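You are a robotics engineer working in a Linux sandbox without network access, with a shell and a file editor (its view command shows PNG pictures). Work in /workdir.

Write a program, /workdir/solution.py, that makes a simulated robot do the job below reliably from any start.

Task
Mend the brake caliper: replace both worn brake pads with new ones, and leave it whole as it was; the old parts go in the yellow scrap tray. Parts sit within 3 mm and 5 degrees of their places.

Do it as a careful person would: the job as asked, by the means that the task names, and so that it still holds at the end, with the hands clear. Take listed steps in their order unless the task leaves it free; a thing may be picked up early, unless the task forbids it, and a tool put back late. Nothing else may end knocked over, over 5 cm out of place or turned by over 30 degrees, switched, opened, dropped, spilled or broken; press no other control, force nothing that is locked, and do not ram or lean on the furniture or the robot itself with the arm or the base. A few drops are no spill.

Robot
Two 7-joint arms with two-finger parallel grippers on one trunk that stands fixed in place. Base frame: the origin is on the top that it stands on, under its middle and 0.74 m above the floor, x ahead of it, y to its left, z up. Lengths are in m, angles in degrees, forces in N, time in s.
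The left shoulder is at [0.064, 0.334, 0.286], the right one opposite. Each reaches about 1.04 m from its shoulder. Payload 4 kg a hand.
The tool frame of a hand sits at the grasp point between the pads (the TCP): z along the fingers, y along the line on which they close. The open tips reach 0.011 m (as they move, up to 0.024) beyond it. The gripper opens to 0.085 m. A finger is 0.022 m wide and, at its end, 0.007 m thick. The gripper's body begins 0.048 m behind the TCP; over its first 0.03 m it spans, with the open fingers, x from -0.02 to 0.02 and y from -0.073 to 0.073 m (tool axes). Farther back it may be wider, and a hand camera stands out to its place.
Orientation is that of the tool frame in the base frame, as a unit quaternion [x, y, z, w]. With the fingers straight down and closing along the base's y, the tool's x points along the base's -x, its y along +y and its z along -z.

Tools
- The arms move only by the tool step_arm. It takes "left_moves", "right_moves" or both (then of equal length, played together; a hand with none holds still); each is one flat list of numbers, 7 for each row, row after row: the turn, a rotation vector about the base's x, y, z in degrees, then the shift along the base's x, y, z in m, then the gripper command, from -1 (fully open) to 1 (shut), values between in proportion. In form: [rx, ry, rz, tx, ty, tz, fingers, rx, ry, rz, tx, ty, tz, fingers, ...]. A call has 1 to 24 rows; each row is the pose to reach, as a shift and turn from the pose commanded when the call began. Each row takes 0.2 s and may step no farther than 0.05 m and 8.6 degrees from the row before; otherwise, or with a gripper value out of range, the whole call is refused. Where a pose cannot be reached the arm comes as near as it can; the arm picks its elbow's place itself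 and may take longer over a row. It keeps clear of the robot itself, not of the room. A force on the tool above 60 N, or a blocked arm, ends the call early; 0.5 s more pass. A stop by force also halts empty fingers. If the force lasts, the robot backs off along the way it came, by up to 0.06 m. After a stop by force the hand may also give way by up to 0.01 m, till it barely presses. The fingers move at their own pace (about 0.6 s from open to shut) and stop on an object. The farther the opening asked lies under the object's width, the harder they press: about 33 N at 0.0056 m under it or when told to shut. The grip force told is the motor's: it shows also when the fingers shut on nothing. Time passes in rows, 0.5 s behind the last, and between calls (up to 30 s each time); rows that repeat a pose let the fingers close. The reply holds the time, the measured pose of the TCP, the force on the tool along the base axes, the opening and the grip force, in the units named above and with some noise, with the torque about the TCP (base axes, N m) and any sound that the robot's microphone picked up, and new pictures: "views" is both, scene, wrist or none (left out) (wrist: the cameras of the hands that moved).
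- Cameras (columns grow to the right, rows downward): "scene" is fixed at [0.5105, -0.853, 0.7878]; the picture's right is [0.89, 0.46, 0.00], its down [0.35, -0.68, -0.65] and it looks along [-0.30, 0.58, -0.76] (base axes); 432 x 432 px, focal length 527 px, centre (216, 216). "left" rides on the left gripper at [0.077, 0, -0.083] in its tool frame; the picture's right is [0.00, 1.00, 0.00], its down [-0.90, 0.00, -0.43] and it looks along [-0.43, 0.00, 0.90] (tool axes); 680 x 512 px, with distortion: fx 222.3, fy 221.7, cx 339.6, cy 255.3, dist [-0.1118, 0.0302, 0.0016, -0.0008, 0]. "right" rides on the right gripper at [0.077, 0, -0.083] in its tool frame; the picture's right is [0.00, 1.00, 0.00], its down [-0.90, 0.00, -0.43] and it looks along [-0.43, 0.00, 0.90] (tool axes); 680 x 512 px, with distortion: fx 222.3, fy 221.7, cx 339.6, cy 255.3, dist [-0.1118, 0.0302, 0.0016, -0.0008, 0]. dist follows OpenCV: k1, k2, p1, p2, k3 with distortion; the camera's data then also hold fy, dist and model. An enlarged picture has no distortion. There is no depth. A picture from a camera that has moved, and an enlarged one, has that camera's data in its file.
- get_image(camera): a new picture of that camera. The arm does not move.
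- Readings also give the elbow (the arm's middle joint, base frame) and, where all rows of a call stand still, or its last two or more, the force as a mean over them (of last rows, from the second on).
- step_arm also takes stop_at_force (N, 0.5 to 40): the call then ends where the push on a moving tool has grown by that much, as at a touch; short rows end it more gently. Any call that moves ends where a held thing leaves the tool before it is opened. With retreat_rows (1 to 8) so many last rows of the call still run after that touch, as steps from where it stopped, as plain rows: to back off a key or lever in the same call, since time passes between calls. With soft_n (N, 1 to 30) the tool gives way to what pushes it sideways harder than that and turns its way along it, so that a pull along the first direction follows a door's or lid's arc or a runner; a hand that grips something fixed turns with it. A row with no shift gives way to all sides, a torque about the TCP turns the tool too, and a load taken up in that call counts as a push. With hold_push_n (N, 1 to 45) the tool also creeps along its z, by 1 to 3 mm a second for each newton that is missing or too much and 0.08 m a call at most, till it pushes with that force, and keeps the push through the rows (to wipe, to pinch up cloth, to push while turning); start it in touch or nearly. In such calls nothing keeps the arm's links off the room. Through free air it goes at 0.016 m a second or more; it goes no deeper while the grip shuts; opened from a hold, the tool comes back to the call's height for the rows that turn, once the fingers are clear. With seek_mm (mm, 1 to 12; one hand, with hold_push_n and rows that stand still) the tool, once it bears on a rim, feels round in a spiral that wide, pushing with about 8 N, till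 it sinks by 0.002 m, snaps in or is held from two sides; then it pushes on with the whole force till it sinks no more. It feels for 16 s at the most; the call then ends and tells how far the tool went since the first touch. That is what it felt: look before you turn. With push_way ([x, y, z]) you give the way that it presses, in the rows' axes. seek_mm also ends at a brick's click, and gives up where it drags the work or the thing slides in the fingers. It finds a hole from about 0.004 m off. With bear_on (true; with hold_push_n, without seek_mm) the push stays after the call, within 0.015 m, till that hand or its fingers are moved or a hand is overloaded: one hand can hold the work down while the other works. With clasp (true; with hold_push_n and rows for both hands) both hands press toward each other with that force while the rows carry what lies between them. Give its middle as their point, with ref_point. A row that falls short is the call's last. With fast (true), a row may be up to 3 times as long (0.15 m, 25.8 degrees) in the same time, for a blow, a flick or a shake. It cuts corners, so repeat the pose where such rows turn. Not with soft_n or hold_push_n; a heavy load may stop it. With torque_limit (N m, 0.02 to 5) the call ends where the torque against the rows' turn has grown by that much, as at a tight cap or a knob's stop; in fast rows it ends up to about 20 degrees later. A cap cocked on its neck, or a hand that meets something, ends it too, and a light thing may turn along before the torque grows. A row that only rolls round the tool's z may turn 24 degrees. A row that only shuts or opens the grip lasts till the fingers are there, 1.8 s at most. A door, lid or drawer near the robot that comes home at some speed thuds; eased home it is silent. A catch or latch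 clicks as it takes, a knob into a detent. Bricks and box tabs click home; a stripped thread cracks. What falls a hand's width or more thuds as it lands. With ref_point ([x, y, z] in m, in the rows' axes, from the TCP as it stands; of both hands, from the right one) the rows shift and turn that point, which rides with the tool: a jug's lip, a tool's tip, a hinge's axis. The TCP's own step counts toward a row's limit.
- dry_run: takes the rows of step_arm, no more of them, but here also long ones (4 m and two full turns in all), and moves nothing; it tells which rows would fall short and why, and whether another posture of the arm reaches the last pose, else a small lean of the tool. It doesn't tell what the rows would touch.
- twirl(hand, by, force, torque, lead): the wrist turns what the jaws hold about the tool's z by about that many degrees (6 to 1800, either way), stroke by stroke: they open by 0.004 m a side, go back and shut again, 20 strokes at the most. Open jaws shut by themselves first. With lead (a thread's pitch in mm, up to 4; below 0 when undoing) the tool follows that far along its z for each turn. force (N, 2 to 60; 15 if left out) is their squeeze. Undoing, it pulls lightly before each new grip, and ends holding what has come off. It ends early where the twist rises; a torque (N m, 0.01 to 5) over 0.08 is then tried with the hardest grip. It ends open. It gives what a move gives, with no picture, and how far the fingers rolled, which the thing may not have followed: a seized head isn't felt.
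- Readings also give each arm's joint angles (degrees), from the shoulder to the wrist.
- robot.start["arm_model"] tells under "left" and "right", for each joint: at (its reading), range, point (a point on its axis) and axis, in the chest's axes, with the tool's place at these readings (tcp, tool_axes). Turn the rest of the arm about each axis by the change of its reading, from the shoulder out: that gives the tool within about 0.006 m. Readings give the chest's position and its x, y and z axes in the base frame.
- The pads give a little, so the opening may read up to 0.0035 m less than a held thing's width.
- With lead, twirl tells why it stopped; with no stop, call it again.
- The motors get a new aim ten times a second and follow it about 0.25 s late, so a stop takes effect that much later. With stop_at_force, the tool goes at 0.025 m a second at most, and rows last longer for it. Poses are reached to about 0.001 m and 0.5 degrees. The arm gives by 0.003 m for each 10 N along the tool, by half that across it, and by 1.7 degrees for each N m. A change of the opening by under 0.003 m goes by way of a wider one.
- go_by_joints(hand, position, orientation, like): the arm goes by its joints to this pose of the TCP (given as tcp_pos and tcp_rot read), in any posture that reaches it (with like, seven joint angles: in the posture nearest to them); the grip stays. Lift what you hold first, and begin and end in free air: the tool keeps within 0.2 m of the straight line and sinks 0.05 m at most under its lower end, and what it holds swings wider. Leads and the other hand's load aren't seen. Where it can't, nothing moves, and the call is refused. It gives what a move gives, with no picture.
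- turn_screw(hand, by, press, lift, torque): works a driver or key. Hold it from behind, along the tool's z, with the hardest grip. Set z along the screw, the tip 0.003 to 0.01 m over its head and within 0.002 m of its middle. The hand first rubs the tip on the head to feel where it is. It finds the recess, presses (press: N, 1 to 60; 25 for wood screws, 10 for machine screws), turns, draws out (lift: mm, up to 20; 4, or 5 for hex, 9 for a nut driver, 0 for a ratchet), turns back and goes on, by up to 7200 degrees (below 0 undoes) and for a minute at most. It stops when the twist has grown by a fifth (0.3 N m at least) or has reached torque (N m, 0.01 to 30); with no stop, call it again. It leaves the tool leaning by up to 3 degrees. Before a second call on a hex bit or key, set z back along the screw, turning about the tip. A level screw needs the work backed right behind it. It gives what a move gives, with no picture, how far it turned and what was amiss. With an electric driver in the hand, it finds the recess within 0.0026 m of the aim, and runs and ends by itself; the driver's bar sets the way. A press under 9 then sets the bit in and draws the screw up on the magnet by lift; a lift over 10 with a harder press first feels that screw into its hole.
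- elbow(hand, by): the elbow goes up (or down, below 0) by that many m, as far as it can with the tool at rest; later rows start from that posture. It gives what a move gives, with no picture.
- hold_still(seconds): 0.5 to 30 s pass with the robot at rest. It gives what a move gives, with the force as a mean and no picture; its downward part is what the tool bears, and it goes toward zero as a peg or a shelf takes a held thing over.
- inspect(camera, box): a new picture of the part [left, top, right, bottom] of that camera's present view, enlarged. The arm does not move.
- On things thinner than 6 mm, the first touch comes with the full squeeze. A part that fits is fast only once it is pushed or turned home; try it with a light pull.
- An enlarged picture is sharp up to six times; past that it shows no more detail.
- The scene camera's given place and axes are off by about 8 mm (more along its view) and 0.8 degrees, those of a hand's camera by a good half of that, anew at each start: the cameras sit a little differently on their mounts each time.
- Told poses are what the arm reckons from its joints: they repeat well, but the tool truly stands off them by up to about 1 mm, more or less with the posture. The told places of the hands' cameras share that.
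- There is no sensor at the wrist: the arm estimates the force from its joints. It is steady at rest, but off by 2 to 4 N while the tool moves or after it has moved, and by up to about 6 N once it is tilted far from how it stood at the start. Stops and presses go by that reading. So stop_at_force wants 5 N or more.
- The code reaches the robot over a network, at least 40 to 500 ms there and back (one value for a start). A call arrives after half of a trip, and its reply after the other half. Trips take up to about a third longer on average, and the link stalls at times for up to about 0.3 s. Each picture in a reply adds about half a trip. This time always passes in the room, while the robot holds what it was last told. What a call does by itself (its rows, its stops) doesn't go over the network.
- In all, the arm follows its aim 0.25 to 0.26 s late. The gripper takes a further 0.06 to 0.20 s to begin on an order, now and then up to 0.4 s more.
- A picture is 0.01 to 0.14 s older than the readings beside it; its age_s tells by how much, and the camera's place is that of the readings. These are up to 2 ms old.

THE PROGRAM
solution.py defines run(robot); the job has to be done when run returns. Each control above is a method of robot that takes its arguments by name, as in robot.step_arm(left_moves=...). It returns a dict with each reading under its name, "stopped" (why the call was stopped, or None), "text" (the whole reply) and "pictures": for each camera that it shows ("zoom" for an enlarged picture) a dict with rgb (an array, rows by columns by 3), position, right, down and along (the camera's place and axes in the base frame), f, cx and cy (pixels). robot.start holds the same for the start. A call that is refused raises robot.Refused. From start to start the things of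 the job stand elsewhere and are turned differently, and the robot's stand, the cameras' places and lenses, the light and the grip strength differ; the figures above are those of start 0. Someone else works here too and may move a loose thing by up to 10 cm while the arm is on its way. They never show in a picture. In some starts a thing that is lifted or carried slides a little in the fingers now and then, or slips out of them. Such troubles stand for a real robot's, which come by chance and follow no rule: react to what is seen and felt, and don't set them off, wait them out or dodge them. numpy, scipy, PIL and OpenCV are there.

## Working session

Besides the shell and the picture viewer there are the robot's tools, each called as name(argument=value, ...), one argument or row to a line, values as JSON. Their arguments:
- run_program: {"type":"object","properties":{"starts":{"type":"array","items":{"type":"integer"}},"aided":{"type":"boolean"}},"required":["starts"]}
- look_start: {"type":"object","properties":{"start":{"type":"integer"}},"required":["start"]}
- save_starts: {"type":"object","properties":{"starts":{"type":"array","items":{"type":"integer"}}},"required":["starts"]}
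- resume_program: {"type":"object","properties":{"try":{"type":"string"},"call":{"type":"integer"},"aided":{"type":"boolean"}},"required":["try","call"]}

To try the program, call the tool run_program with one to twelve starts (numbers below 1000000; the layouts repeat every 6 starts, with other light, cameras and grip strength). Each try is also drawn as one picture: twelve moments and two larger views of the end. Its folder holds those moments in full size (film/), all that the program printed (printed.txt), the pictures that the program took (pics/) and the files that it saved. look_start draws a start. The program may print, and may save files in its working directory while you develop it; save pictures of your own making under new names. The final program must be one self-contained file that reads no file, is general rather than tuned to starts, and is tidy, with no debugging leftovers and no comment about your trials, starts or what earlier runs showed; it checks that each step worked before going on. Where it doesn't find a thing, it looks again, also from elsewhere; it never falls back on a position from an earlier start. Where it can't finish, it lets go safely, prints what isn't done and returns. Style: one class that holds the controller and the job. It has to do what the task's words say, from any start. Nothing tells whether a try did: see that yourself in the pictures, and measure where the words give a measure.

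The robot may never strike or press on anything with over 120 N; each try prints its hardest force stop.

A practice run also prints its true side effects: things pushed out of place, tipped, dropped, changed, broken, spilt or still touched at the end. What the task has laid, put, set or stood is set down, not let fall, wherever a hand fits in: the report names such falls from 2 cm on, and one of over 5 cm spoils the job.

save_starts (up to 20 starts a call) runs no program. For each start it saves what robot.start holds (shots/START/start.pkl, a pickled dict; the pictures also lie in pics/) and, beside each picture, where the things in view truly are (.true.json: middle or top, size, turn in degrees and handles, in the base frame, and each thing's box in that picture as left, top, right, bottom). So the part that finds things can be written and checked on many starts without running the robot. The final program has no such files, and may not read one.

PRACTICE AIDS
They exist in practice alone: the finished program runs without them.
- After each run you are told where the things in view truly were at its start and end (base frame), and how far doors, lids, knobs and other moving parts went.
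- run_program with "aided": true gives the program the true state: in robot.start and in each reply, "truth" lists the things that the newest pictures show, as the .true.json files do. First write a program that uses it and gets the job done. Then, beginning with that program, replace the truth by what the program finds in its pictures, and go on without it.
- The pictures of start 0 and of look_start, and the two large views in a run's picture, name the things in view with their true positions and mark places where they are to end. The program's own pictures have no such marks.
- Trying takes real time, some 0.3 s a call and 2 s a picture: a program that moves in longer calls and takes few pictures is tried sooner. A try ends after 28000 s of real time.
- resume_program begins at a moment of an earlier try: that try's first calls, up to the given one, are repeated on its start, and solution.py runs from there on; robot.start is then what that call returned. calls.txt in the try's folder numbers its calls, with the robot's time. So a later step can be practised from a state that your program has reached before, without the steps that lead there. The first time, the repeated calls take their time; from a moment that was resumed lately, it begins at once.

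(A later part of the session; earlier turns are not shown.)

```bash
cd /workdir && sed -n 1,360p src/40_job.py
```

```text
# -------------------------------------------------------------------------------------- the job

LOOKOUTS = {side: shift(0.36, y, 0.47) @ turn("x", 180) for side, y in zip(HANDS, (0.25, -0.25))}
STAND_OFF = shift(z=-0.035)
LIFT = 0.07
ATTEMPTS = 30
GOOD_FIT, SURE_FIT = 0.5, 0.65
NUDGES = np.array(sorted(product((0, -0.6, 0.6), repeat=2), key=np.linalg.norm)) * MM
CELL, CELLS = 0.01, 280
HAND_OUTLINE = np.array([(0.085, 0, -0.09, 1), (-0.06, 0, -0.09, 1), (0, 0.06, -0.07, 1), (0, -0.06, -0.07, 1),
                         (0.05, 0, -0.15, 1), (0, 0, -0.2, 1), (0, 0, -0.26, 1), (0, 0, -0.33, 1)])


def cell_of(points):
    """Indices into the maps of the bench."""
    return tuple(np.clip(np.rint(points[..., axis] / CELL).astype(int) + CELLS // 2, 0, CELLS - 1) for axis in (0, 1))


def cheapest_first(costs):
    """The indices of a table's finite costs, in rising order."""
    return zip(*np.unravel_index(np.argsort(costs, axis=None)[:np.isfinite(costs).sum()], costs.shape))


def is_near(pose, other, length, angle):
    return all(np.less(distance(pose, other), (length, angle)))


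def pose_of(item):
    """A thing's or a hand's pose. Each has its place on a base: another thing, a hand, or None for the bench."""
    return LEVEL if item is None else pose_of(item.base) @ item.place


def centre_of(thing):
    return apply(pose_of(thing), middle_of(thing.kind.solids))


def rebase(thing, base, pose, seat=None, grip=None):
    thing.base, thing.place, thing.seat, thing.grip = base, invert(pose_of(base)) @ pose, seat, grip


def standing_out(pin):
    return max(pin.seat[1, 3] - pin.place[1, 3], 0.0)


class CaliperJob:
    """The controller and the job.

    An attempt that goes wrong raises InterruptedError and is made anew. A step that cannot be done
    at all raises RuntimeError.
    """

    def __init__(self, robot):
        self.robot = robot
        self.hands = [Record(side=side, base=None, opening=FULL_GAP, mount=CAMERA_MOUNT, gains=np.ones(3),
                             lens=robot.start["pictures"][side]) for side in HANDS]
        self.note(robot.start)
        self.active = self.hands[0]
        self.bench = np.zeros((CELLS, CELLS), bool)
        self.unseen_below = np.full((CELLS, CELLS), 0.3)
        self.setbacks = []
        self.things = []
        self.caliper, self.board, self.tray = self.add(CALIPER), self.add(BOARD), self.add(TRAY)
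        self.cover = self.add(COVER, self.caliper, COVER_SEATS[0])
        self.pins = [self.add(PIN, self.caliper, seat) for seat in PIN_SEATS]
        self.worn_pads = [self.add(WORN_PAD, self.caliper, seat) for seat in PAD_SEATS]
        self.new_pads = [self.add(NEW_PAD, self.board, seat) for seat in HOLDER_SEATS[:2]]

    def add(self, its_kind, base=None, seat=None):
        self.things.append(Record(kind=its_kind, base=base, place=seat, seat=seat, grip=None, in_doubt=not base))
        return self.things[-1]

    # ------------------------------------------------------------------------------------ steps

    def steps(self):
        return [("find the caliper, the new pads and the scrap tray", self.survey),
                ("take the cover off", self.remove_cover),
                ("draw the pins", lambda: self.slide_pins(PIN_TRAVEL)),
                ("lay the worn pads in the scrap tray", self.scrap_pads),
                ("set the new pads in", self.fit_pads),
                ("push the pins home", lambda: self.slide_pins(0.0)),
                ("put the cover back on", self.fit_cover),
                ("check the scrap tray", self.check_scrap)]

    def run(self):
        steps = self.steps()
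        try:
            while steps:
                steps[0][1]()
                steps.pop(0)
        except (RuntimeError, self.robot.Refused) as problem:
            print(f"Stopped, as {problem}. Not done: {'; '.join(label for label, _ in steps)}.")
        try:
            self.persist(self.things, lambda thing: not thing.grip, lambda thing: self.bring(thing, self.stopovers(thing)))
            self.park(self.active)
        except (RuntimeError, self.robot.Refused) as problem:
            print(f"The hands are not clear, as {problem}.")

    def persist(self, things, is_done, attempt):
        """Make attempts until each of the things has been seen to be done with."""
        self.setbacks, trouble = [], "the attempts lead nowhere"
        for _ in range(ATTEMPTS):
            try:
                for thing in self.things:
                    if thing.in_doubt:
                        self.locate(thing)
                waiting = [thing for thing in things if thing.grip or not is_done(thing)]
                if not waiting:
                    return
                attempt(min(waiting, key=lambda thing: (not thing.grip, thing.seat is not None)))
            except InterruptedError as setback:
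                trouble = setback
        raise RuntimeError(trouble)

    def survey(self):
        for hand in sorted(self.hands, key=lambda each: abs(each.place[1, 3])):
            self.park(hand)
        for hand in self.hands:
            self.calibrate(hand)
        for thing in (self.caliper, self.board, self.tray):
            self.locate(thing)
        self.park(self.active)
        self.map_bench()

    def remove_cover(self):
        self.persist([self.cover], lambda cover: pose_of(cover)[2, 2] > 0.99 and pose_of(cover)[2, 3] < 0.004,
                     lambda cover: self.bring(cover, self.stopovers(cover)))

    def slide_pins(self, drawn):
        self.persist(self.pins, lambda pin: abs(standing_out(pin) - drawn) < 0.0015,
                     lambda pin: self.slide_pin(pin, drawn))

    def scrap_pads(self):
        self.persist(self.worn_pads, self.is_in_tray, lambda pad: self.bring(pad, [self.tray_site(), *self.stopovers(pad)]))

    def fit_pads(self):
        self.persist(self.new_pads, self.is_fitted, lambda pad: self.bring(pad, self.seat_sites(pad) + self.stopovers(pad)))

    def fit_cover(self):
        self.persist([self.cover], self.is_fitted,
                     lambda cover: self.bring(cover, self.seat_sites(cover) + self.stopovers(cover)))

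    def check_scrap(self):
        for thing in (self.tray, *self.worn_pads):
            thing.in_doubt = True
        self.scrap_pads()

    def is_fitted(self, thing):
        return thing.base is self.caliper and is_near(thing.place, thing.seat, 0.0025, 4)

    def is_in_tray(self, thing):
        corners = apply(invert(pose_of(self.tray)) @ pose_of(thing), corners_of(thing.kind.solids))
        return (np.abs(corners[:, :2]) < (0.087, 0.102)).all() and corners[:, 2].min() < 0.02

    # --------------------------------------------------------------------------------- handling

    def setback(self, pose, trouble):
        """The error for an attempt that failed with the tool at a pose; that pose is less welcome from now on."""
        self.setbacks.append(pose)
        return InterruptedError(trouble)

    def slide_pin(self, pin, drawn):
        """Slide a pin along its bore toward where its head stands off the wall by the length given."""
        hand, grip, stop = self.plan_stroke(pin, drawn)
        self.grasp(hand, pin, grip)
        held = invert(pose_of(pin)) @ hand.place
        x, z = NUDGES[len(self.setbacks) % len(NUDGES)]
        on_axis = pose_of(self.caliper) @ pin.seat @ shift(x, 0, z)
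        self.push(hand, on_axis @ shift(y=-standing_out(pin)) @ held, 15, 0.002)
        self.push(hand, on_axis @ shift(y=-stop if stop else 0.004) @ held, 20, 0.002)
        pin.place = invert(pose_of(self.caliper)) @ hand.place @ invert(held)
        self.let_go(hand, grip)
        self.track(hand, pin)
        if abs(standing_out(pin) - stop) > 0.0015:
            raise self.setback(hand.place, "a pin does not slide as far as it should")

    def bring(self, thing, sites):
        """Take a thing to the first of the sites, or to a later one where the grip has to change on the way."""
        if not thing.grip:
            leg = self.route(thing, pose_of(thing), sites)
            if not leg:
                raise RuntimeError(f"no hand can get at the {thing.kind.name}")
            self.grasp(leg.hand, thing, leg.grip)
            self.lift(leg.hand, thing, leg.grip)
        leg = self.route(thing, None, sites) or next((leg for site in sites for leg in self.legs(thing, None, site)), None)
        if not leg:
            raise RuntimeError(f"there is nowhere to put the {thing.kind.name} down")
        self.put_down(leg.hand, thing, leg.site, leg.option)

    def grasp(self, hand, thing, grip):
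        """Close the fingers on a thing, measuring it twice on the way there."""
        self.activate(hand)
        hand.opening = grip.opening
        goal = pose_of(thing) @ grip.pose
        if not self.travel(hand, goal @ STAND_OFF):
            raise self.setback(goal, f"the arm does not get to the {thing.kind.name}")
        self.set_fingers(hand, grip.opening)
        self.track(hand, thing)
        self.push(hand, pose_of(thing) @ grip.pose @ shift(z=-0.02), 10, 0.005, rest=2)
        self.track(hand, thing)
        goal = pose_of(thing) @ grip.pose
        self.push(hand, goal, 10, 0.004)
        if is_near(hand.place, goal, 0.003, 2):
            if thing.seat is None and gauge(self.obstacles(hand, thing))(hand_balls(grip.width, grip.width), [goal]) < 0.002:
                self.push(hand, raised(goal, -0.002), 6, 0.001)  # right down to what a thin part lies on
            self.set_fingers(hand, 0.0)
            if hand.gap > EMPTY_GAP and abs(hand.gap - grip.width) < 0.004:
                return
        self.let_go(hand, grip)
        thing.in_doubt = thing.seat is None
        raise self.setback(goal, f"the fingers do not get hold of the {thing.kind.name}")

    def lift(self, hand, thing, grip):
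        start, before = hand.place, (thing.base, pose_of(thing), thing.seat)
        rebase(thing, hand, pose_of(thing), grip=grip)
        if before[2] is None:
            self.setbacks.append(start)  # should it lie here again, this grip was no good
        if not self.push(hand, raised(start, LIFT), 25, 0.005):
            self.push(hand, start, 10, 0.003)
            rebase(thing, *before)
            self.let_go(hand, grip)
            raise self.setback(start, f"the {thing.kind.name} is stuck")
        self.refine(self.close_up(hand, thing), thing)

    def put_down(self, hand, thing, site, option):
        self.activate(hand)
        goal = self.tool_for(thing, site, option.place)
        if not self.travel(hand, raised(goal, LIFT)):
            raise self.setback(goal, f"the arm does not get the {thing.kind.name} to its place")
        view = self.close_up(hand, thing, site.base)
        self.refine(view, thing)
        self.confirm(view, site.base)
        if not (self.insert if site.depth else self.lay)(hand, thing, site, option):
            self.push(hand, raised(goal, LIFT), 25, 0.005)
            raise self.setback(goal, f"the {thing.kind.name} does not go into its place")
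        grip = thing.grip
        rebase(thing, site.base, pose_of(site.base) @ option.rest, seat=option.rest if site.depth else None)
        self.let_go(hand, grip)
        if site.depth:
            self.track(hand, thing)
        else:
            thing.in_doubt = True

    @staticmethod
    def tool_for(thing, site, place):
        """The pose of the hand that holds a thing at a place on a site."""
        return pose_of(site.base) @ place @ invert(thing.place)

    def lay(self, hand, thing, site, option):
        """Lower a thing until it touches down. Tells whether that is about where it should."""
        goal = self.tool_for(thing, site, option.place)
        if self.push(hand, raised(goal, 0.008), 10, 0.005):
            self.push(hand, raised(goal, -0.004), 6, 0.002)
        return is_near(hand.place, goal, 0.015, 5)

    def insert(self, hand, thing, site, option):
        """Line a thing up over its seat and push it in. Tells whether it got there."""
        for nudge in NUDGES:
            over = raised(option.rest, site.depth) @ shift(*nudge)
            for _ in range(4):
                if not self.push(hand, self.tool_for(thing, site, over), 15, 0.005, rest=3):
                    return False
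                view = self.close_up(hand, thing)
                self.refine(view, thing)
                self.confirm(view, site.base)
                if is_near(hand.place, self.tool_for(thing, site, over), 0.001, 1):
                    break
            if self.push(hand, self.tool_for(thing, site, raised(over, -min(0.016, site.depth - 0.003))), 7, 0.001):
                goal = self.tool_for(thing, site, option.place)
                self.push(hand, raised(goal, -0.007 * is_near(option.place, option.rest, MM, 1)), site.force, 0.002)
                if hand.place[2, 3] < goal[2, 3] + 0.003:
                    return True
        return False

    def let_go(self, hand, grip):
        self.set_fingers(hand, grip.opening)
        self.move(hand, [hand.place @ STAND_OFF], 0.012, rest=2)

    # ------------------------------------------------------------------------------------ sites

    def seat_sites(self, thing):
        """The free seats that a part fits, with how deep it goes in and how hard it is pushed there."""
        def site(base, seats, shorts, depth, force):
            taken = [other.place for other in self.things if other.base is base and other is not thing]
            free = [seat for seat in seats if not any(is_near(seat, place, 0.01, 360) for place in taken)]
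            return Record(base=base, options=[seating(*each) for each in product(free, shorts)], depth=depth, force=force)

        if thing is self.cover:
            return [site(self.caliper, COVER_SEATS, [0], 0.008, 15)]
        return [site(self.caliper, PAD_SEATS, [0, 0.006, 0.012], 0.054, 8),
                site(self.board, HOLDER_SEATS, [0, 0.008], 0.028, 8)]

    def tray_site(self):
        options = [option for y in (-0.04, 0.04) for option in layings(WORN_PAD, FLAT, (0, y), 0.004)]
        return Record(base=self.tray, options=options, depth=0)

    def stopovers(self, thing):
        """Sites on the bare bench near a part, one for each way that it can lie there, the handiest first."""
        room = ndimage.distance_transform_edt(self.bench) * CELL
        spots = (2 * np.argwhere(room[::2, ::2] > 0.04) - CELLS // 2) * CELL
        costs = 8 * np.linalg.norm(spots - centre_of(thing)[:2], axis=1) - 50 * np.minimum(room[cell_of(spots)], 0.08)
        chosen = []
        for index in np.argsort(costs):
            if len(chosen) < 5 and all(np.linalg.norm(spots[index] - spots[other]) > 0.06 for other in chosen):
                chosen.append(index)
        return [Record(base=None, depth=0,
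                       options=[option for i in chosen for option in layings(thing.kind, rests, spots[i], 0, costs[i])])
                for rests in thing.kind.rests]

    # --------------------------------------------------------------------------------- planning

    def route(self, thing, start, sites):
        """The first leg of a way to the first site. Later sites are stopovers that lead on to earlier ones."""
        for rank, site in enumerate(sites):
            for leg in islice(self.legs(thing, start, site), 8):
                if rank == 0 or self.route(thing, pose_of(site.base) @ leg.option.rest, sites[:rank]):
                    return leg
        return None

    def legs(self, thing, start, site):
        """Ways to take a thing to a site, the best first: from a pose, or as it is held if that is None."""
        if start is None:
            hands, choices = [thing.base], [Record(**{**vars(thing.grip), "pose": invert(thing.place)})]
        else:
            hands, choices = self.hands, thing.kind.grips
        poses = np.array([choice.pose for choice in choices])
        goals = [pose_of(site.base) @ option.place for option in site.options]
        costs = np.full((len(hands), len(goals), len(choices)), np.inf)
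        for hand, table in zip(hands, costs):
            taking = np.zeros(1) if start is None else self.effort(hand, start @ poses) + [each.cost for each in choices]
            usable = np.isfinite(taking)
            for row, goal, option in zip(table, goals, site.options) if usable.any() else ():
                row[usable] = taking[usable] + self.effort(hand, goal @ poses[usable]) + option.cost
        at_goal = [gauge(self.obstacles(hand, thing)) for hand in hands]

        @lru_cache(None)
        def at_start(h):
            return gauge(self.obstacles(hands[h], thing) + [(part, start) for part in thing.kind.solids])

        @lru_cache(None)
        def can_take(h, c):
            return start is None or self.has_room(at_start(h), hands[h], choices[c], start, 0)

        @lru_cache(None)
        def is_free(g):
            rest = pose_of(site.base) @ site.options[g].rest
            return site.depth or at_goal[0](thing.kind.balls, [raised(goals[g], 0.004), raised(rest, 0.004)]).min() > 0

        taken, slack = set(), 0.003 if start is None else 0.0005
        for h, g, c in cheapest_first(costs):
            if (g not in taken and is_free(g) and can_take(h, c)
                    and self.has_room(at_goal[h], hands[h], choices[c], goals[g], slack)):
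                taken.add(g)
                yield Record(hand=hands[h], grip=choices[c], site=site, option=site.options[g])

    @staticmethod
    def has_room(clearance, hand, grip, pose, slack):
        """Whether a hand can come to a grip on a thing at a pose, and lift it from there."""
        tool = pose @ grip.pose
        balls = hand_balls(grip.opening, grip.width)
        if clearance(balls, [tool]) < -slack:
```

```bash
cd /workdir && sed -n 361,701p src/40_job.py
```

```text
            return False
        way = [tool, tool @ between(LEVEL, STAND_OFF, 0.4), tool @ STAND_OFF, raised(tool, LIFT / 3), raised(tool, LIFT)]
        postures = posture_for(hand.side, np.array(way), posture_for(hand.side, tool))
        return joint_reserve(postures).min() > 0 and clearance(balls, way[1:]).min() > -slack

    def plan_stroke(self, pin, drawn):
        """The hand and grip that slide a pin farthest toward its goal, and how far out the pin then stands."""
        on_axis, now = pose_of(self.caliper) @ pin.seat, standing_out(pin)
        poses = np.array([grip.pose for grip in PIN.grips])
        gauges = [gauge(self.obstacles(hand, pin)) for hand in self.hands]
        for stop in np.linspace(drawn, now, 5)[:-1]:
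            way = np.array([pose_of(pin)] + [on_axis @ shift(y=-out) for out in np.linspace(now, stop, 3)])
            costs = np.array([self.effort(hand, way[:, None] @ poses).max(axis=0) for hand in self.hands])
            for h, g in cheapest_first(costs + [grip.cost for grip in PIN.grips]):
                if all(self.has_room(gauges[h], self.hands[h], PIN.grips[g], pose, -0.001) for pose in way):
                    return self.hands[h], PIN.grips[g], stop
        raise RuntimeError("no hand has room to slide a pin")

    def effort(self, hand, poses):
        """What speaks against each of some poses of a hand; infinite where it cannot or should not take it."""
        reserve = joint_reserve(posture_for(hand.side, poses))
        tilt = np.degrees(np.arccos(np.clip(-poses[..., 2, 2], -1, 1)))
        reach = np.linalg.norm(poses[..., :2, 3] - SHOULDERS[hand.side][:2], axis=-1)
        setbacks = sum((np.abs(poses - pose) < (0.2, 0.2, 0.2, 0.012)).all(axis=(-2, -1)) for pose in self.setbacks)
        cost = (tilt / 40) ** 2 + 4 / (np.abs(reserve) + 2) + 5 * reach + 6 * self.share_unseen(poses) + setbacks
        return np.where((reserve > 0) & (tilt < 80) & (setbacks < 3), cost, np.inf)

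    def share_unseen(self, poses):
        """How much of a hand, at each of some poses, is in room that has not been seen to be empty."""
        points = np.einsum("...ij,nj->...ni", poses, HAND_OUTLINE)
        tops = self.unseen_below[cell_of(points)]
        return ((tops > 0) & (points[..., 2] < tops + 0.04)).mean(axis=-1)

    def plan_way(self, hand, goal):
        """Poses that lead to a goal or straight over it: up as far as needed, then across by the joints."""
        load = self.load_of(hand)
        gap = round(max(hand.gap, hand.opening), 3)
        balls = hand_balls(gap, gap)
        if load:
            carried = np.column_stack([apply(load.place, load.kind.balls[:, :3]), load.kind.balls[:, 3]])
            balls = np.concatenate([balls, carried])
        clearance = gauge(self.obstacles(hand, load))
        final, best, least = posture_for(hand.side, goal), None, np.inf
        for rise, drop in sorted(product((0, 0.04, 0.1, 0.2), repeat=2), key=sum):
            ends = np.array([posture_for(hand.side, raised(hand.place, rise), hand.posture),
                             posture_for(hand.side, raised(goal, drop), final)])
            if rise + drop < least and (joint_reserve(ends)[[rise > 0, drop > 0]] > 0).all():
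                swing = [pose_in(hand.side, posture)
                         for posture in np.linspace(*ends, int(np.ptp(ends, axis=0).sum() / 8) + 3)]
                gaps = clearance(balls, swing[1:-1])
                upright = [raised(pose, height / 2) for pose, height in ((hand.place, rise), (goal, drop)) if height]
                cost = (rise + drop + 20 * np.maximum(0.025 - gaps, 0).mean() + 10 * max(0.012 - gaps.min(), 0)
                        + self.share_unseen(np.array(swing)).mean())
                if cost < least and (np.append(gaps, clearance(balls, upright)) > 0).all():
                    best, least = swing, cost
        return best

    def obstacles(self, hand, *left_out):
        """All (solid, pose) pairs around a hand, with the other arm at its lookout."""
        side = HANDS[hand.side == "left"]
        tool, shoulder = LOOKOUTS[side][:3, 3], SHOULDERS[side]
        elbow, wrist = shoulder + UPPER_ARM * UP, tool + HAND_LENGTH * UP
        robot = TRUNK + [limb(shoulder, elbow, 0.06), limb(elbow, wrist, 0.06), limb(wrist, tool - 0.02 * UP, 0.085)]
        return [(part, LEVEL) for part in robot] + [
            (part, pose_of(thing)) for thing in self.things for part in thing.kind.solids
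            if all(thing is not other for other in left_out) and (thing.base or thing).place is not None]

    def load_of(self, hand):
        return next((thing for thing in self.things if thing.base is hand), None)

    # ----------------------------------------------------------------------------------- seeing

    def view(self, hand, picture):
        screens = [(part, hand.place) for part in finger_model(hand.gap)]
        return make_view(picture, hand.gains, hand.place @ hand.mount, screens)

    def wide_view(self, hand):
        return self.view(hand, self.note(self.robot.get_image(camera=hand.side))["pictures"][hand.side])

    def zoom(self, hand, points, margin):
        """An enlarged view of points and a margin round them."""
        wide = make_view(hand.lens, hand.gains, hand.place @ hand.mount)
        pixels = project(wide, points[:, None] + margin * np.concatenate([np.eye(3), -np.eye(3)]))
        size = np.array(wide.rgb.shape[1::-1])
        low, high = np.clip([pixels.min(axis=0), pixels.max(axis=0)], 0, size)
        half = size / 2 * np.clip(((high - low) / size).max(), 1 / 6, 0.7)
        middle = np.clip((low + high) / 2, half, size - half)
        box = [int(edge) for edge in (*(middle - half), *(middle + half))]
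        return self.view(hand, self.robot.inspect(camera=hand.side, box=box)["pictures"]["zoom"])

    def close_up(self, hand, *things):
        corners = [apply(pose_of(thing), corners_of(thing.kind.solids)) for thing in things if thing]
        return self.zoom(hand, np.concatenate(corners), 0.03)

    def calibrate(self, hand):
        """Find a camera's colour balance from the bench and its true mount from the fingers that it sees."""
        hand.gains = colour_gains([hand.lens["rgb"], self.robot.get_image(camera=hand.side)["pictures"][hand.side]["rgb"]])
        sights = []
        for opening in (0.03, FULL_GAP):
            self.set_fingers(hand, opening)
            view = self.zoom(hand, apply(hand.place, [(0, opening / 2, 0), (0, -opening / 2, 0)]), 0.03)
            view.screens = []
            sights.append((view, finger_model(hand.gap), lambda values: invert(CAMERA_MOUNT @ twist(values)), ()))
        values, share = fit_edges(sights, [0.005] * 3 + [0.5] * 3, 0.008)
        if share < 0.5:
            raise RuntimeError(f"the {hand.side} camera does not show the fingers as expected")
        hand.mount = CAMERA_MOUNT @ twist(values)

    def map_bench(self):
        """Note where the bench is bare, and how low the room over it is known to be empty."""
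        steps = (np.arange(CELLS) - CELLS // 2) * CELL
        cells = np.stack([*np.meshgrid(steps, steps, indexing="ij"), np.zeros((CELLS, CELLS))], axis=-1)
        for hand in self.hands:
            view = self.wide_view(hand)
            pixels = project(view, cells).reshape(CELLS, CELLS, 2)
            bare = likeness(sample(cv2.blur(view.rgb, (3, 3)), pixels), "green") > 0.5
            bare = ndimage.binary_opening(ndimage.binary_closing(bare & in_picture(view, pixels)))
            self.bench |= bare
            for height in np.arange(0, 0.3, CELL):
                points = cells[bare] + (view.pose[:3, 3] - cells[bare]) * height / view.pose[2, 3]
                np.minimum.at(self.unseen_below, cell_of(points), height)
        for thing in (self.caliper, self.board, self.tray):
            extent = corners_of(thing.kind.solids).max(axis=0) + 0.02
            self.unseen_below[(np.abs(apply(invert(thing.place), cells)) < extent).all(axis=-1)] = 0
        self.unseen_below = ndimage.maximum_filter(ndimage.minimum_filter(self.unseen_below, 2), 7)

    def refine(self, view, thing):
        """Correct a thing's place from a view. Tells whether the view shows it there."""
        solids, others = thing.kind.solids, self.obstacles(self.active, thing)
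        base, pivot = pose_of(thing.base), shift(*middle_of(solids))

        def fit(places, spread, reach):
            return best_first(fit_pose(view, solids, base @ place, spread, reach, others, pivot) for place in places)[0]

        if thing.grip:
            tips = shift(z=finger_reach(thing.grip.width) - 0.005)
            pivot, spread = invert(thing.place) @ tips, (0.003, 0.0005, 0.003, 1.5, 8, 1.5)
            best = fit([thing.place], spread, 0.006)
            if best.quality < SURE_FIT:
                slid = [tips @ shift(z=slide) @ turn("y", angle) @ invert(pivot)
                        for slide, angle in product((0, 0.008), range(-60, 61, 15))]
                best = best_first([best, fit(slid, spread, 0.01)])[0]
        elif thing.kind is PIN:
            pivot, spread = shift(y=0.008 + standing_out(thing)), (0.0003, 0.001, 0.0001, 0.2, 0, 3)
            best = fit([drawn_out(thing.seat, standing_out(thing))], spread, 0.004)
            other = fit([drawn_out(thing.seat, length) for length in np.arange(0, 0.05, 0.006)], spread, 0.004)
            if other.quality > best.quality + 0.08 and not is_near(other.pose, pose_of(thing), 0.005, 360):
                best = other
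            else:  # the hand has measured how far it is drawn better than the camera can
                best.pose = best.pose @ shift(y=thing.seat[1, 3] - standing_out(thing) - (invert(base) @ best.pose)[1, 3])
        elif not thing.kind.grips:
            pivot = shift(z=corners_of(solids)[:, 2].max())
            level = shift(*thing.place[:2, 3]) @ turn("z", np.degrees(np.arctan2(*thing.place[1::-1, 0])))
            best = fit([level], (0.005, 0.005, 0.002, 0.15, 0.15, 2), 0.008)
        elif thing.seat is not None:
            best = fit([thing.seat], (0.0007, 0.0007, 0.002, 1.5, 1, 1), 0.003)
        else:
            best = fit([thing.place], (0.005, 0.005, 0.003, 4, 4, 4), 0.008)
        if best.quality > GOOD_FIT:
            thing.place = invert(base) @ best.pose
        return best.quality > GOOD_FIT

    def confirm(self, view, thing):
        if thing and not self.refine(view, thing):
            thing.in_doubt = True
            raise InterruptedError(f"the {thing.kind.name} is not seen where it should be")

    def track(self, hand, thing):
        """Measure a part from close by, and with it what it is seated in."""
        if thing.seat is None:
            self.confirm(self.close_up(hand, thing), thing)
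        else:
            view = self.close_up(hand, *(other for other in self.things if other.base is thing.base))
            self.confirm(view, thing.base)
            self.confirm(view, thing)

    def locate(self, thing):
        """Find a thing, from one viewpoint after another."""
        for hand in self.viewpoints(thing):
            if thing.place is not None and self.refine(self.close_up(hand, thing), thing) or self.spot(hand, thing):
                thing.in_doubt = False
                return
        thing.in_doubt = False
        raise RuntimeError(f"the {thing.kind.name} is nowhere to be seen")

    def viewpoints(self, thing):
        """Hands in one viewpoint after another: round where a thing was, at the lookouts, all over the bench."""
        if thing.place is not None:
            yield from islice(self.circle(centre_of(thing), 0.2 + radius_of(thing.kind.solids)), 5)
        for hand in self.hands:
            self.park(hand)
            yield hand
        for x, y in product((0.2, 0.5), (-0.55, 0, 0.55)):
            yield from islice(self.circle((x, y, 0), 0.46), 1)

    def circle(self, point, length):
        """Hands whose cameras look at a point over a length, each time from a new direction."""
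        slants = [LEVEL, *all_round([turn("y", slant) for slant in (15, 30, 45)], 45)]
        behind = shift(*(-CAMERA_MOUNT[:3, 3] - length * UP))
        aims = np.array([shift(*point) @ slant @ roll @ behind
                         for slant, roll in product(slants, all_round([turn("x", 180)], 30))])
        costs = np.array([self.effort(hand, aims) + 2 * (hand is not self.active)
                          + np.abs(posture_for(hand.side, aims) - hand.posture).max(axis=1) / 100 for hand in self.hands])
        costs[:, self.share_unseen(aims) > 0] = np.inf
        gauges, used = [gauge(self.obstacles(hand, self.load_of(hand))) for hand in self.hands], []
        for h, a in cheapest_first(costs):
            if (all(aims[a, :3, 2] @ direction < 0.9 for direction in used)
                    and gauges[h](hand_balls(FULL_GAP, 0), [aims[a]]) > 0.015):
                self.activate(self.hands[h])
                used.append(aims[a, :3, 2])
                if self.travel(self.hands[h], aims[a]):
                    self.note(self.robot.hold_still(seconds=0.5))
                    yield self.hands[h]

    def spot(self, hand, thing):
        """Search a hand camera's present view for a thing. Tells whether it is found."""
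        if thing.kind is PIN:
            return False
        riders = [other for other in self.things if other.base is thing]
        solids = thing.kind.solids + [solid(part.colour, apply(rider.place, part.corners) / MM)
                                      for rider in riders for part in rider.kind.solids]
        others, rests = self.obstacles(hand, thing, *riders), list(chain(*thing.kind.rests))
        wide, leads = self.wide_view(hand), []
        for pixel, level in blobs(wide, thing.kind.colour, others):
            level *= bool(thing.kind.grips)
            point = on_level(wide, pixel, level + (0.01 if thing.kind.grips else middle_of(solids)[2]))[0]
            quality = match_templates(wide, solids, all_round(rests, 15), point, level, others)[0].quality
            away = 0 if thing.place is None else np.linalg.norm((point - centre_of(thing))[:2])
            leads.append(Record(point=point, level=level, quality=quality - 2 * away))
        for lead in best_first(leads)[:3]:
            view = self.zoom(hand, lead.point[None], radius_of(solids) + 0.03)
            if (self.recognise_part if thing.kind.grips else self.recognise_fixture)(view, thing, lead, solids, others):
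                return True
        return False

    @staticmethod
    def recognise_fixture(view, thing, lead, solids, others):
        """Try a thing that stands on the bench at a lead. Tells whether it is there."""
        matches = match_templates(view, solids, all_round([LEVEL], 15), lead.point, 0, others)[:3]
        fits = [fit_pose(view, solids, match.pose @ turn("z", yaw), (0.02, 0.02, 0.005, 1, 1, 10), 0.02, others, LEVEL)
                for match, yaw in product(matches, (0, 180))]
        best = max(fits, key=lambda fit: fit.quality * colour_match(view, solids, fit.pose, others) ** 1.5)
        if best.quality > GOOD_FIT:
            thing.place = best.pose
        return best.quality > GOOD_FIT

    def recognise_part(self, view, thing, lead, solids, others):
        """Try a part at a lead, in a seat or in any attitude at all. Tells whether it is there."""
        pivot = shift(*middle_of(solids))
        seats = [(site.base, option.rest) for site in self.seat_sites(thing) for option in site.options
                 if not option.cost and is_near(pose_of(site.base) @ option.rest @ pivot, shift(*lead.point), 0.06, 360)]
        attitudes = all_round([*LEANING, *chain(*thing.kind.rests)], 15)
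        starts = [match.pose for match in match_templates(view, solids, attitudes, lead.point, lead.level, others)[:12]]
        fits = [fit_pose(view, solids, start, [0.015] * 3 + [20] * 3, 0.012, others, pivot) for start in starts]
        starts = [fit.pose for fit in best_first(fits)[:4]] + [pose_of(base) @ seat for base, seat in seats]
        best = best_first(fit_pose(view, solids, start, [0.005] * 3 + [5] * 3, 0.005, others, pivot) for start in starts)[0]
        for base, seat in seats:
            if best.quality > GOOD_FIT and is_near(best.pose, pose_of(base) @ seat, 0.005, 5):
                rebase(thing, base, best.pose, seat)
                return self.refine(view, base) and self.refine(view, thing)
        twins = [other for other in self.things if other.kind is thing.kind and other is not thing]
        if best.quality < SURE_FIT or any(is_near(best.pose, pose_of(twin), 0.008, 15) for twin in twins):
            return False
        rebase(thing, None, best.pose)
        rebase(thing, self.tray if self.is_in_tray(thing) else None, best.pose)
        return True

    # ----------------------------------------------------------------------------------- moving

    def note(self, reply):
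        """Take over the readings of a reply."""
        for hand in self.hands:
            if f"{hand.side}_tcp_pos" in reply:
                hand.place = shift(*reply[f"{hand.side}_tcp_pos"])
                hand.place[:3, :3] = Rotation.from_quat(reply[f"{hand.side}_tcp_rot"]).as_matrix()
                hand.gap = reply[f"{hand.side}_finger_gap"]
                hand.posture = np.delete(reply[f"{hand.side}_joint angles"], 2) * JOINT_SIGNS[hand.side]
                hand.elbow_height = reply[f"{hand.side}_elbow"][2]
        return reply

    def move(self, hand, poses, stride=0.04, rest=0, **options):
        """Lead the tool through poses and let it rest for some rows. Tells whether nothing stopped it."""
        steps, load = in_steps([hand.place, *poses], stride) + [poses[-1]] * rest, self.load_of(hand)
        for first in range(0, len(steps), 22):
            rows = []
            for pose in steps[first:first + 22]:
                offset, rotation = difference(hand.place, pose)
                rows += [*rotation.tolist(), *offset.tolist(), 1 - 2 * hand.opening / FULL_GAP]
            reply = self.note(self.robot.step_arm(**{f"{hand.side}_moves": rows}, **options))
            if load and hand.gap < EMPTY_GAP:
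                rebase(load, None, resting(load.kind.solids, load.kind.rests[0][0], *centre_of(load)[:2]))
                load.in_doubt = True
                self.set_fingers(hand, 0.03)
                raise InterruptedError(f"the {load.kind.name} keeps slipping out of the fingers")
            if reply["stopped"]:
                return False
        return True

    def push(self, hand, goal, force, stride, rest=0):
        """Move slowly toward a pose until it is reached or something resists with the force."""
        return self.move(hand, [goal], stride, rest, stop_at_force=force)

    def set_fingers(self, hand, opening):
        hand.opening = opening
        self.move(hand, [hand.place])

    def travel(self, hand, goal):
        """Go to a pose on a clear way, feeling for things on the last of the way down. Tells whether it got there."""
        for _ in range(3):
            way = None if is_near(hand.place, goal, 0.004, 2) else self.plan_way(hand, goal)
            if way is None:
                break
            if way[0][2, 3] > hand.place[2, 3] + 0.02:
                self.move(hand, way[:1])
            if self.move(hand, way[1:]) and way[-1][2, 3] > goal[2, 3] + 0.02:
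                if way[-1][2, 3] > goal[2, 3] + 0.06:
                    self.move(hand, [raised(goal, 0.04)])
                if not self.push(hand, goal, 15, 0.005):
                    self.move(hand, way[-1:])
                    return False
            pitch = posture_for(hand.side, hand.place)[1]
            sag = SHOULDERS[hand.side][2] + UPPER_ARM * np.cos(np.radians(pitch)) - hand.elbow_height
            if sag > 0.08:
                self.note(self.robot.elbow(hand=hand.side, by=float(sag)))
        return is_near(hand.place, goal, 0.004, 2)

    def activate(self, hand):
        """Clear the bench for a hand: only one is away from its lookout at a time."""
        if hand is not self.active:
            self.park(self.active)
            self.active = hand

    def park(self, hand):
        if not self.travel(hand, LOOKOUTS[hand.side]):
            self.push(hand, raised(hand.place, 0.1), 15, 0.005)
            if not self.travel(hand, LOOKOUTS[hand.side]):
                raise RuntimeError(f"the {hand.side} arm does not get to its lookout")


def run(robot):
    CaliperJob(robot).run()
```

```bash
cd /workdir && cat devtail.py off.py hook_drop.py lg.py build.py ed.py
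```

```text
# ======================================================================= development harness
import pickle as _pk, time as _tm, os as _os, traceback as _tb, gzip as _gz
np.set_printoptions(precision=1, suppress=True, linewidth=250)
_CFG = __CFG__
_LOG = None; _DEPTH = [0]; _N = [0]; _TRUTH = {}
def _six(T): return np.r_[T[:3, 3] * 1000, Rotation.from_matrix(T[:3, :3]).as_rotvec(degrees=True)]
def _log(*a): print('  ' * _DEPTH[0], *a, file=_LOG, flush=True)
class _Proxy:
    def __init__(s, r): s._r = r; s.start = r.start; s.Refused = r.Refused
    def __getattr__(s, name):
        f = getattr(s._r, name)
        def call(**kw):
            try: r = f(**kw)
            except s.Refused as e: _log('REFUSED', name, e); raise
            _N[0] += 1
            if r.get('time_s', 0) > _CFG.get('limit', 900): _log('!! time limit'); raise SystemExit
            if 'truth' in r: _TRUTH['last'] = r['truth']
            if name in ('inspect', 'get_image'):
                if _CFG.get('truth') and 'truth' in r:
                    _log(f'#{_N[0]} truth', [(t['name'].split()[0], *np.round(np.array(t['centre'])*1000).astype(int).tolist(), t['yaw'], t['tilt']) for t in r['truth'] if 'centre' in t and any(k in t['name'] for k in _CFG['truth'])])
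                return r
            h = kw.get('hand') or ('left' if 'left_moves' in kw else 'right')
            if name == 'dry_run': _log(f'#{_N[0]} dry', r['text'][:200]); return r
            ex = {k: v for k, v in r.items() if not k.startswith(('left_', 'right_', 'chest')) and k not in ('text', 'pictures', 'truth', 'time_s', 'stopped') and 'joints allow' not in k and not k.startswith(('stopped in','stops so'))}
            o = {k: v for k, v in kw.items() if not k.endswith('_moves') and k != 'hand'}
            _log(f"#{_N[0]} {name[:5]}{len(kw.get(h + '_moves', [])) // 7} {h[0]} t={r['time_s']} p={np.array(r[h + '_tcp_pos']) * 1000} F={r[h + '_wrist_force']} gap={r[h + '_finger_gap'] * 1000:.1f} q={[round(a) for a in r[h + '_joint angles']]}".replace(', ', ' '),
                 *[f'{k}={v}' for k, v in o.items()], (r['stopped'] or '')[:90], ex or '')
            return r
        return call
def _name(x):
    if isinstance(x, Record): return x.kind.name if hasattr(x, 'kind') else getattr(x, 'side', '')
    return ''
def _wrap(n):
    f = getattr(CaliperJob, n)
    def g(self, *a, **k):
        if n == 'route' and _CFG.get('routing'): return f(self, *a, **k)
        _log(n, *[_name(x) for x in a]); _DEPTH[0] += 1; t = _tm.process_time()
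        if n == 'route': _CFG['routing'] = True
        try: r = f(self, *a, **k)
        except (InterruptedError, RuntimeError) as e:
            if not hasattr(e, 'told'): e.told = True; _log('!!', type(e).__name__, e)
            raise
        finally: _DEPTH[0] -= 1; _CFG['routing'] = False
        t = _tm.process_time() - t
        if n == 'route' and r: _log('->', r.hand.side, f'w={r.grip.width*1e3:.0f} cost={r.grip.cost:.1f}', 'held' if a[1] is None else f'z={((a[1] @ r.grip.pose)[:3, 2] * 100).round()}', 'to', _name(r.site.base) or 'bench', (r.option.place[:3, 3] * 1e3).round(), 'up', (r.option.place[2, :3] * 100).round(), 'z', ((pose_of(r.site.base) @ r.option.place @ r.grip.pose)[:3, 2] * 100).round(), f'cpu {t:.0f}')
        elif n == 'route': _log('-> NO ROUTE', f'cpu {t:.0f}')
        elif n == 'plan_stroke': _log('->', r[0].side, (r[1].pose[:3, 3] * 1e3).round(), 'z', (r[1].pose[:3, 2] * 100).round(), f'cost={r[1].cost:.1f}', r[2], f'cpu {t:.0f}')
        elif n == 'spot' and not r or n in ('insert', 'lay') and not r: _log('->', n, r, f'cpu {t:.0f}')
        return r
    setattr(CaliperJob, n, g)
def _overlay(view, items, fn):
    im = np.clip(view.rgb[..., ::-1] ** 0.8 * 255, 0, 255).astype(np.uint8).copy()
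    for solids, pose, others in items:
        pts, px, n, col = visible_edges(view, solids, invert(view.pose) @ pose, others)
        if len(pts) < 1: continue
        off, w = find_edges(view, px, n, col, 4, 1)
        for p, o, k in zip(px, off, w):
            cv2.circle(im, tuple((p * 16).round().astype(int).tolist()), 16, (0, 255, 0) if k > 0.03 and abs(o) < 1.5 else (255, 0, 255), -1, cv2.LINE_AA, 4)
    cv2.imwrite(fn, im)
def _install():
    for n in 'route plan_stroke grasp lift put_down locate spot insert lay slide_pin bring'.split(): _wrap(n)
    g = globals(); fits = []
    fp, cm, rf, sp = fit_pose, colour_match, CaliperJob.refine, CaliperJob.spot
    def fit(view, solids, pose, spread, reach, others, pivot):
        r = fp(view, solids, pose, spread, reach, others, pivot); fits.append(Record(pose=r.pose, quality=r.quality, solids=solids, others=others, view=view, cm=g['_CM'])); return r
    def col(*a): g['_CM'] = cm(*a); return g['_CM']
    def refine(self, view, thing, *a, **k):
        before = pose_of(thing); n = len(fits); r = rf(self, view, thing, *a, **k); b = best_first(fits[n:])[0]
        _log(f"#{_N[0]} refine {thing.kind.name} {'ok' if r else 'FAIL'} q={b.quality:.2f} cm={b.cm:.2f} q0={fits[n].quality:.2f} d={_six(invert(before) @ b.pose)} place={_six(thing.place)}")
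        _overlay(view, [(b.solids, b.pose, b.others)], f"o/{_N[0]:03d}_{thing.kind.name.split()[0]}.jpg"); del fits[n:]; return r
    def spot(self, hand, thing, *a, **k):
        fits.clear(); t = _tm.process_time(); r = sp(self, hand, thing, *a, **k)
        if fits:
            b = best_first(fits)[0]
            _log(f'#{_N[0]}', 'found' if r else 'best', thing.kind.name, f'q={b.quality:.2f}', (apply(b.pose, middle_of(thing.kind.solids)) * 1e3).round(), 'up', (b.pose[2, :3] * 100).round(), _name(thing.base), f'cpu {_tm.process_time() - t:.0f}', 'TRUE', _true(thing.kind.name.split()[0]))
            _overlay(b.view, [(b.solids, pose_of(thing) if r else b.pose, b.others)], f"o/{_N[0]:03d}_found_{thing.kind.name.split()[0]}.jpg")
        return r
    vw = CaliperJob.view
    def view(self, hand, picture):
        state = {k: v for k, v in vars(self).items() if k != 'robot'}
        _save(f'v/{_N[0]:03d}.pkl', dict(state=state, side=hand.side, pic=picture, truth=_TRUTH.get('last'))); return vw(self, hand, picture)
    g['fit_pose'], g['colour_match'], CaliperJob.refine, CaliperJob.spot, CaliperJob.view = fit, col, refine, spot, view
def _true(key, truth=None):
    return ' '.join(f"({' '.join(str(round(x * 1e3)) for x in t['centre'])} y{t['yaw']:.0f} t{t['tilt']})" for t in truth or _TRUTH.get('last') or [] if 'centre' in t and key in t['name'] and 'leaflet' not in t['name'])
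_KINDS = ['CALIPER', 'BOARD', 'TRAY', 'COVER', 'PIN', 'WORN_PAD', 'NEW_PAD']
def _save(fn, obj):
    ids = {id(globals()[k]): k for k in _KINDS}
    for h in obj['state']['hands']: ids[id(h.lens['rgb'])] = 'RGB'
    class P(_pk.Pickler):
        def persistent_id(s, o): return ids.get(id(o))
    with _gz.open(fn, 'wb', 1) as f: P(f).dump(obj)
def _load(fn):
    class U(_pk.Unpickler):
        def persistent_load(s, k): return np.zeros((512, 680, 3), np.uint8) if k == 'RGB' else globals()[k]
    return U(_gz.open(fn) if open(fn, 'rb').read(1) == b'\x1f' else open(fn, 'rb')).load()
def run(robot):
    global _LOG
    _LOG = open('log.txt', 'w')
    for d in 'ovc': _os.makedirs(d, exist_ok=True)
    _install(); proxy = _Proxy(robot); first = 0
    if 'resume' not in _CFG: job = CaliperJob(proxy)
    else:
        c = _load(_CFG['resume']); job = CaliperJob.__new__(CaliperJob); vars(job).update(c['state']); job.robot = proxy
        first, _N[0] = c['step'], c['calls']; job.note(proxy.hold_still(seconds=0.5))
    def staged(i, label, f):
        def g(*a):
            _save(f'c/{i}.pkl', dict(state={k: v for k, v in vars(job).items() if k != 'robot'}, step=i, calls=_N[0]))
            _log(f'=== STEP {i} after call {_N[0]}: {label}')
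            if i == _CFG.get('until'): raise SystemExit
            _CFG['step'] = i; f(*a)
        return g
    steps = [(l, staged(i, l, f)) for i, (l, f) in enumerate(job.steps())][first:]
    CaliperJob.steps = lambda self: steps
    if _CFG.get('hook'): exec(open(_CFG['hook']).read(), globals()); hook(job)
    try: job.run()
    except SystemExit: pass
    except Exception: _log(_tb.format_exc()); print(_tb.format_exc()[-600:])
"""offline access to saved views: j,hand,view,d = load('010_start9',132)"""
import sys,glob,time,os; sys.path.insert(0,'/workdir')
import devjob
from devjob import *
from devjob import _load,_six as six,_overlay as overlay
from mont import mont
def folder(run): return sorted(glob.glob(f'/workdir/runs/*{run}'))[-1]
def calls(run): return sorted(int(os.path.basename(f)[:-4]) for f in glob.glob(folder(run)+'/v/*.pkl'))
def load(run,n):
    d=_load(f'{folder(run)}/v/{n:03d}.pkl'); j=CaliperJob.__new__(CaliperJob); vars(j).update(d['state'])
    h=j.hands[HANDS.index(d['side'])]
    return j,h,j.view(h,d['pic']),d
def show(items,cols=3,w=600):
    F=[]
    for run,n in items:
        F.append(f'/workdir/tmp/{run}_{n}.png'); cv2.imwrite(F[-1],load(run,n)[3]['pic']['rgb'][...,::-1])
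    mont(F,cols=cols,w=w,h=int(w*.754))
def crop(run,n,name,pick=0,size=150,scale=2,pose=None,refine=True):
    """overlay of a thing after refit, cropped; returns file name"""
    j,h,v,d=load(run,n); j.active=h
    t=[t for t in j.things if t.kind.name==name][pick]
    if refine:
        if t.base and hasattr(t.base,'kind'): j.refine(v,t.base)
        ok=j.refine(v,t)
    P=pose_of(t) if pose is None else pose
    im=cv2.resize(np.clip(v.rgb[...,::-1]*255,0,255).astype(np.uint8),None,fx=scale,fy=scale,interpolation=cv2.INTER_CUBIC)
    pts,px,nn,col=visible_edges(v,t.kind.solids,invert(v.pose)@P,j.obstacles(h,t))
    off,w=find_edges(v,px,nn,col,4,1)
    for p,o,k in zip(px,off,w): cv2.circle(im,tuple((((p+.5)*scale-.5)*16).round().astype(int).tolist()),24,(0,255,0) if k>0.03 and abs(o)<1.5 else (255,0,255),-1,cv2.LINE_AA,4)
    c=((px.min(0)+px.max(0))/2*scale).astype(int); s=int(max(np.ptp(px,axis=0).max()/2+25,40)*scale)
    im=cv2.copyMakeBorder(im,s,s,s,s,0)[c[1]:c[1]+2*s,c[0]:c[0]+2*s]
    f=f'/workdir/tmp/{run}_{n}.png'; cv2.imwrite(f,im); print(run,n,six(t.place)); return f
def ck(run,step):
    d=_load(f'{folder(run)}/c/{step}.pkl'); j=CaliperJob.__new__(CaliperJob); vars(j).update(d['state']); return j
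def hook(job):
    """starts 100..999: every carried part is let fall once per step, at a random row of its carry"""
    import re
    m = re.search(r'start(\d+)', _os.getcwd()); _log('cwd', _os.getcwd())
    if not m or not 100 <= int(m[1]) < 1000: return
    _CFG['limit'] = 1500
    rng = np.random.default_rng(int(m[1])); plan = {}; proxy = job.robot; real = proxy.step_arm
    def step_arm(**kw):
        side = 'left' if 'left_moves' in kw else 'right'; hand = job.hands[HANDS.index(side)]; load = job.load_of(hand)
        rows = np.reshape(kw[side + '_moves'], (-1, 7))
        if load and _CFG['step'] in _CFG.get('dropsteps', (1, 3, 4, 6)):
            key = id(load), _CFG['step']
            n = plan.setdefault(key, int(rng.integers(10, 30)))
            if 0 <= n < len(rows):
                plan[key] = -1
                rows = np.concatenate([rows, rows[-1:], rows[-1:]])[:n + 2]; rows = np.concatenate([rows, rows[-1:], rows[-1:]])
                rows[n:, 6] = 1 - 2 * min(load.grip.width + 0.005, 0.085) / 0.085
                _log('** DROP', load.kind.name, 'from', centre_of(load) * 1e3 + rows[n, 3:6] * 1e3)
                real(**{side + '_moves': rows[:24].ravel().tolist()})
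                return real(**{side + '_moves': [0, 0, 0, 0, 0, 0, 1]})
            if n >= 0: plan[key] = n - len(rows)
        return real(**kw)
    proxy.step_arm = step_arm
"""lg.py run [from] [to] [-v]: condensed log"""
import sys,re,glob
a=[x for x in sys.argv[1:] if not x.startswith('-')]; v='-v' in sys.argv
L=open(sorted(glob.glob(f'/workdir/runs/*{a[0]}/log.txt'))[-1]).read().splitlines()
lo=int(a[1]) if len(a)>1 else 0; hi=int(a[2]) if len(a)>2 else 10**6; n=0
for l in L:
    m=re.search(r'#(\d+)',l)
    if m: n=int(m[1])
    if not lo<=n<=hi or (' truth ' in l and '-t' not in sys.argv): continue
    if ' step_' in l and not v and not re.search('stopped|heard|reach',l): continue
    if '-q' in sys.argv and (' ok q=' in l or re.match(r'\s*(route|track|grasp|lift|put_down|plan_stroke|insert|lay|bring|slide_pin|spot) ',l)): continue
    l=re.sub(r'stopped in row (\d+) \((\w+) hand\): the force on the tool changed.*?(\{|$)',r'TOUCH\1 \3',l)
    l=re.sub(r"\{'stop.*",'',l)
    if '-j' not in sys.argv: l=re.sub(r'q=\[[^]]*\]','',l)
    l=re.sub(r' +',' ',l).replace('[ ','[').replace(' ]',']').replace('. ',' ').replace('.]',']').replace('stop_at_force','saf')
    print(l.strip()[:230])
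"""build.py [final] [key=value ...]: job.py from src/; solution.py = job.py (+ dev harness unless final)"""
import glob,sys,ast
text='\n\n\n'.join(open(f).read().strip('\n') for f in sorted(glob.glob('/workdir/src/*.py')))+'\n'
def val(v):
    try: return ast.literal_eval(v)
    except Exception: return v
cfg={a.split('=')[0]:val(a.split('=',1)[1]) for a in sys.argv[1:] if '=' in a}
dev=text+'\n\n'+open('/workdir/devtail.py').read().replace('__CFG__',repr(cfg))
open('/workdir/job.py','w').write(text); open('/workdir/devjob.py','w').write(dev)
open('/workdir/solution.py','w').write(text if 'final' in sys.argv else dev)
def sub(f,*pairs):
    f='/workdir/'+f; s=open(f).read()
    for a,b in zip(pairs[::2],pairs[1::2]):
        assert s.count(a)==1,(s.count(a),a); s=s.replace(a,b)
    open(f,'w').write(s)
def func(f,name,new):
    """replace def/method `name` by the text new ('' deletes)"""
    import re
    f='/workdir/'+f; L=open(f).read().split('\n')
    i=next(k for k,l in enumerate(L) if re.match(r'( {4})?def '+name+r'\(',l)); ind=len(L[i])-len(L[i].lstrip())
    j=next((k for k in range(i+1,len(L)) if L[k].strip() and len(L[k])-len(L[k].lstrip())<=ind),len(L))
    if L[i-1].strip().startswith('@'): i-=1
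    if new:
        while not L[j-1].strip(): j-=1
    L[i:j]=new.strip('\n').split('\n') if new else []
    open(f,'w').write('\n'.join(L))
```

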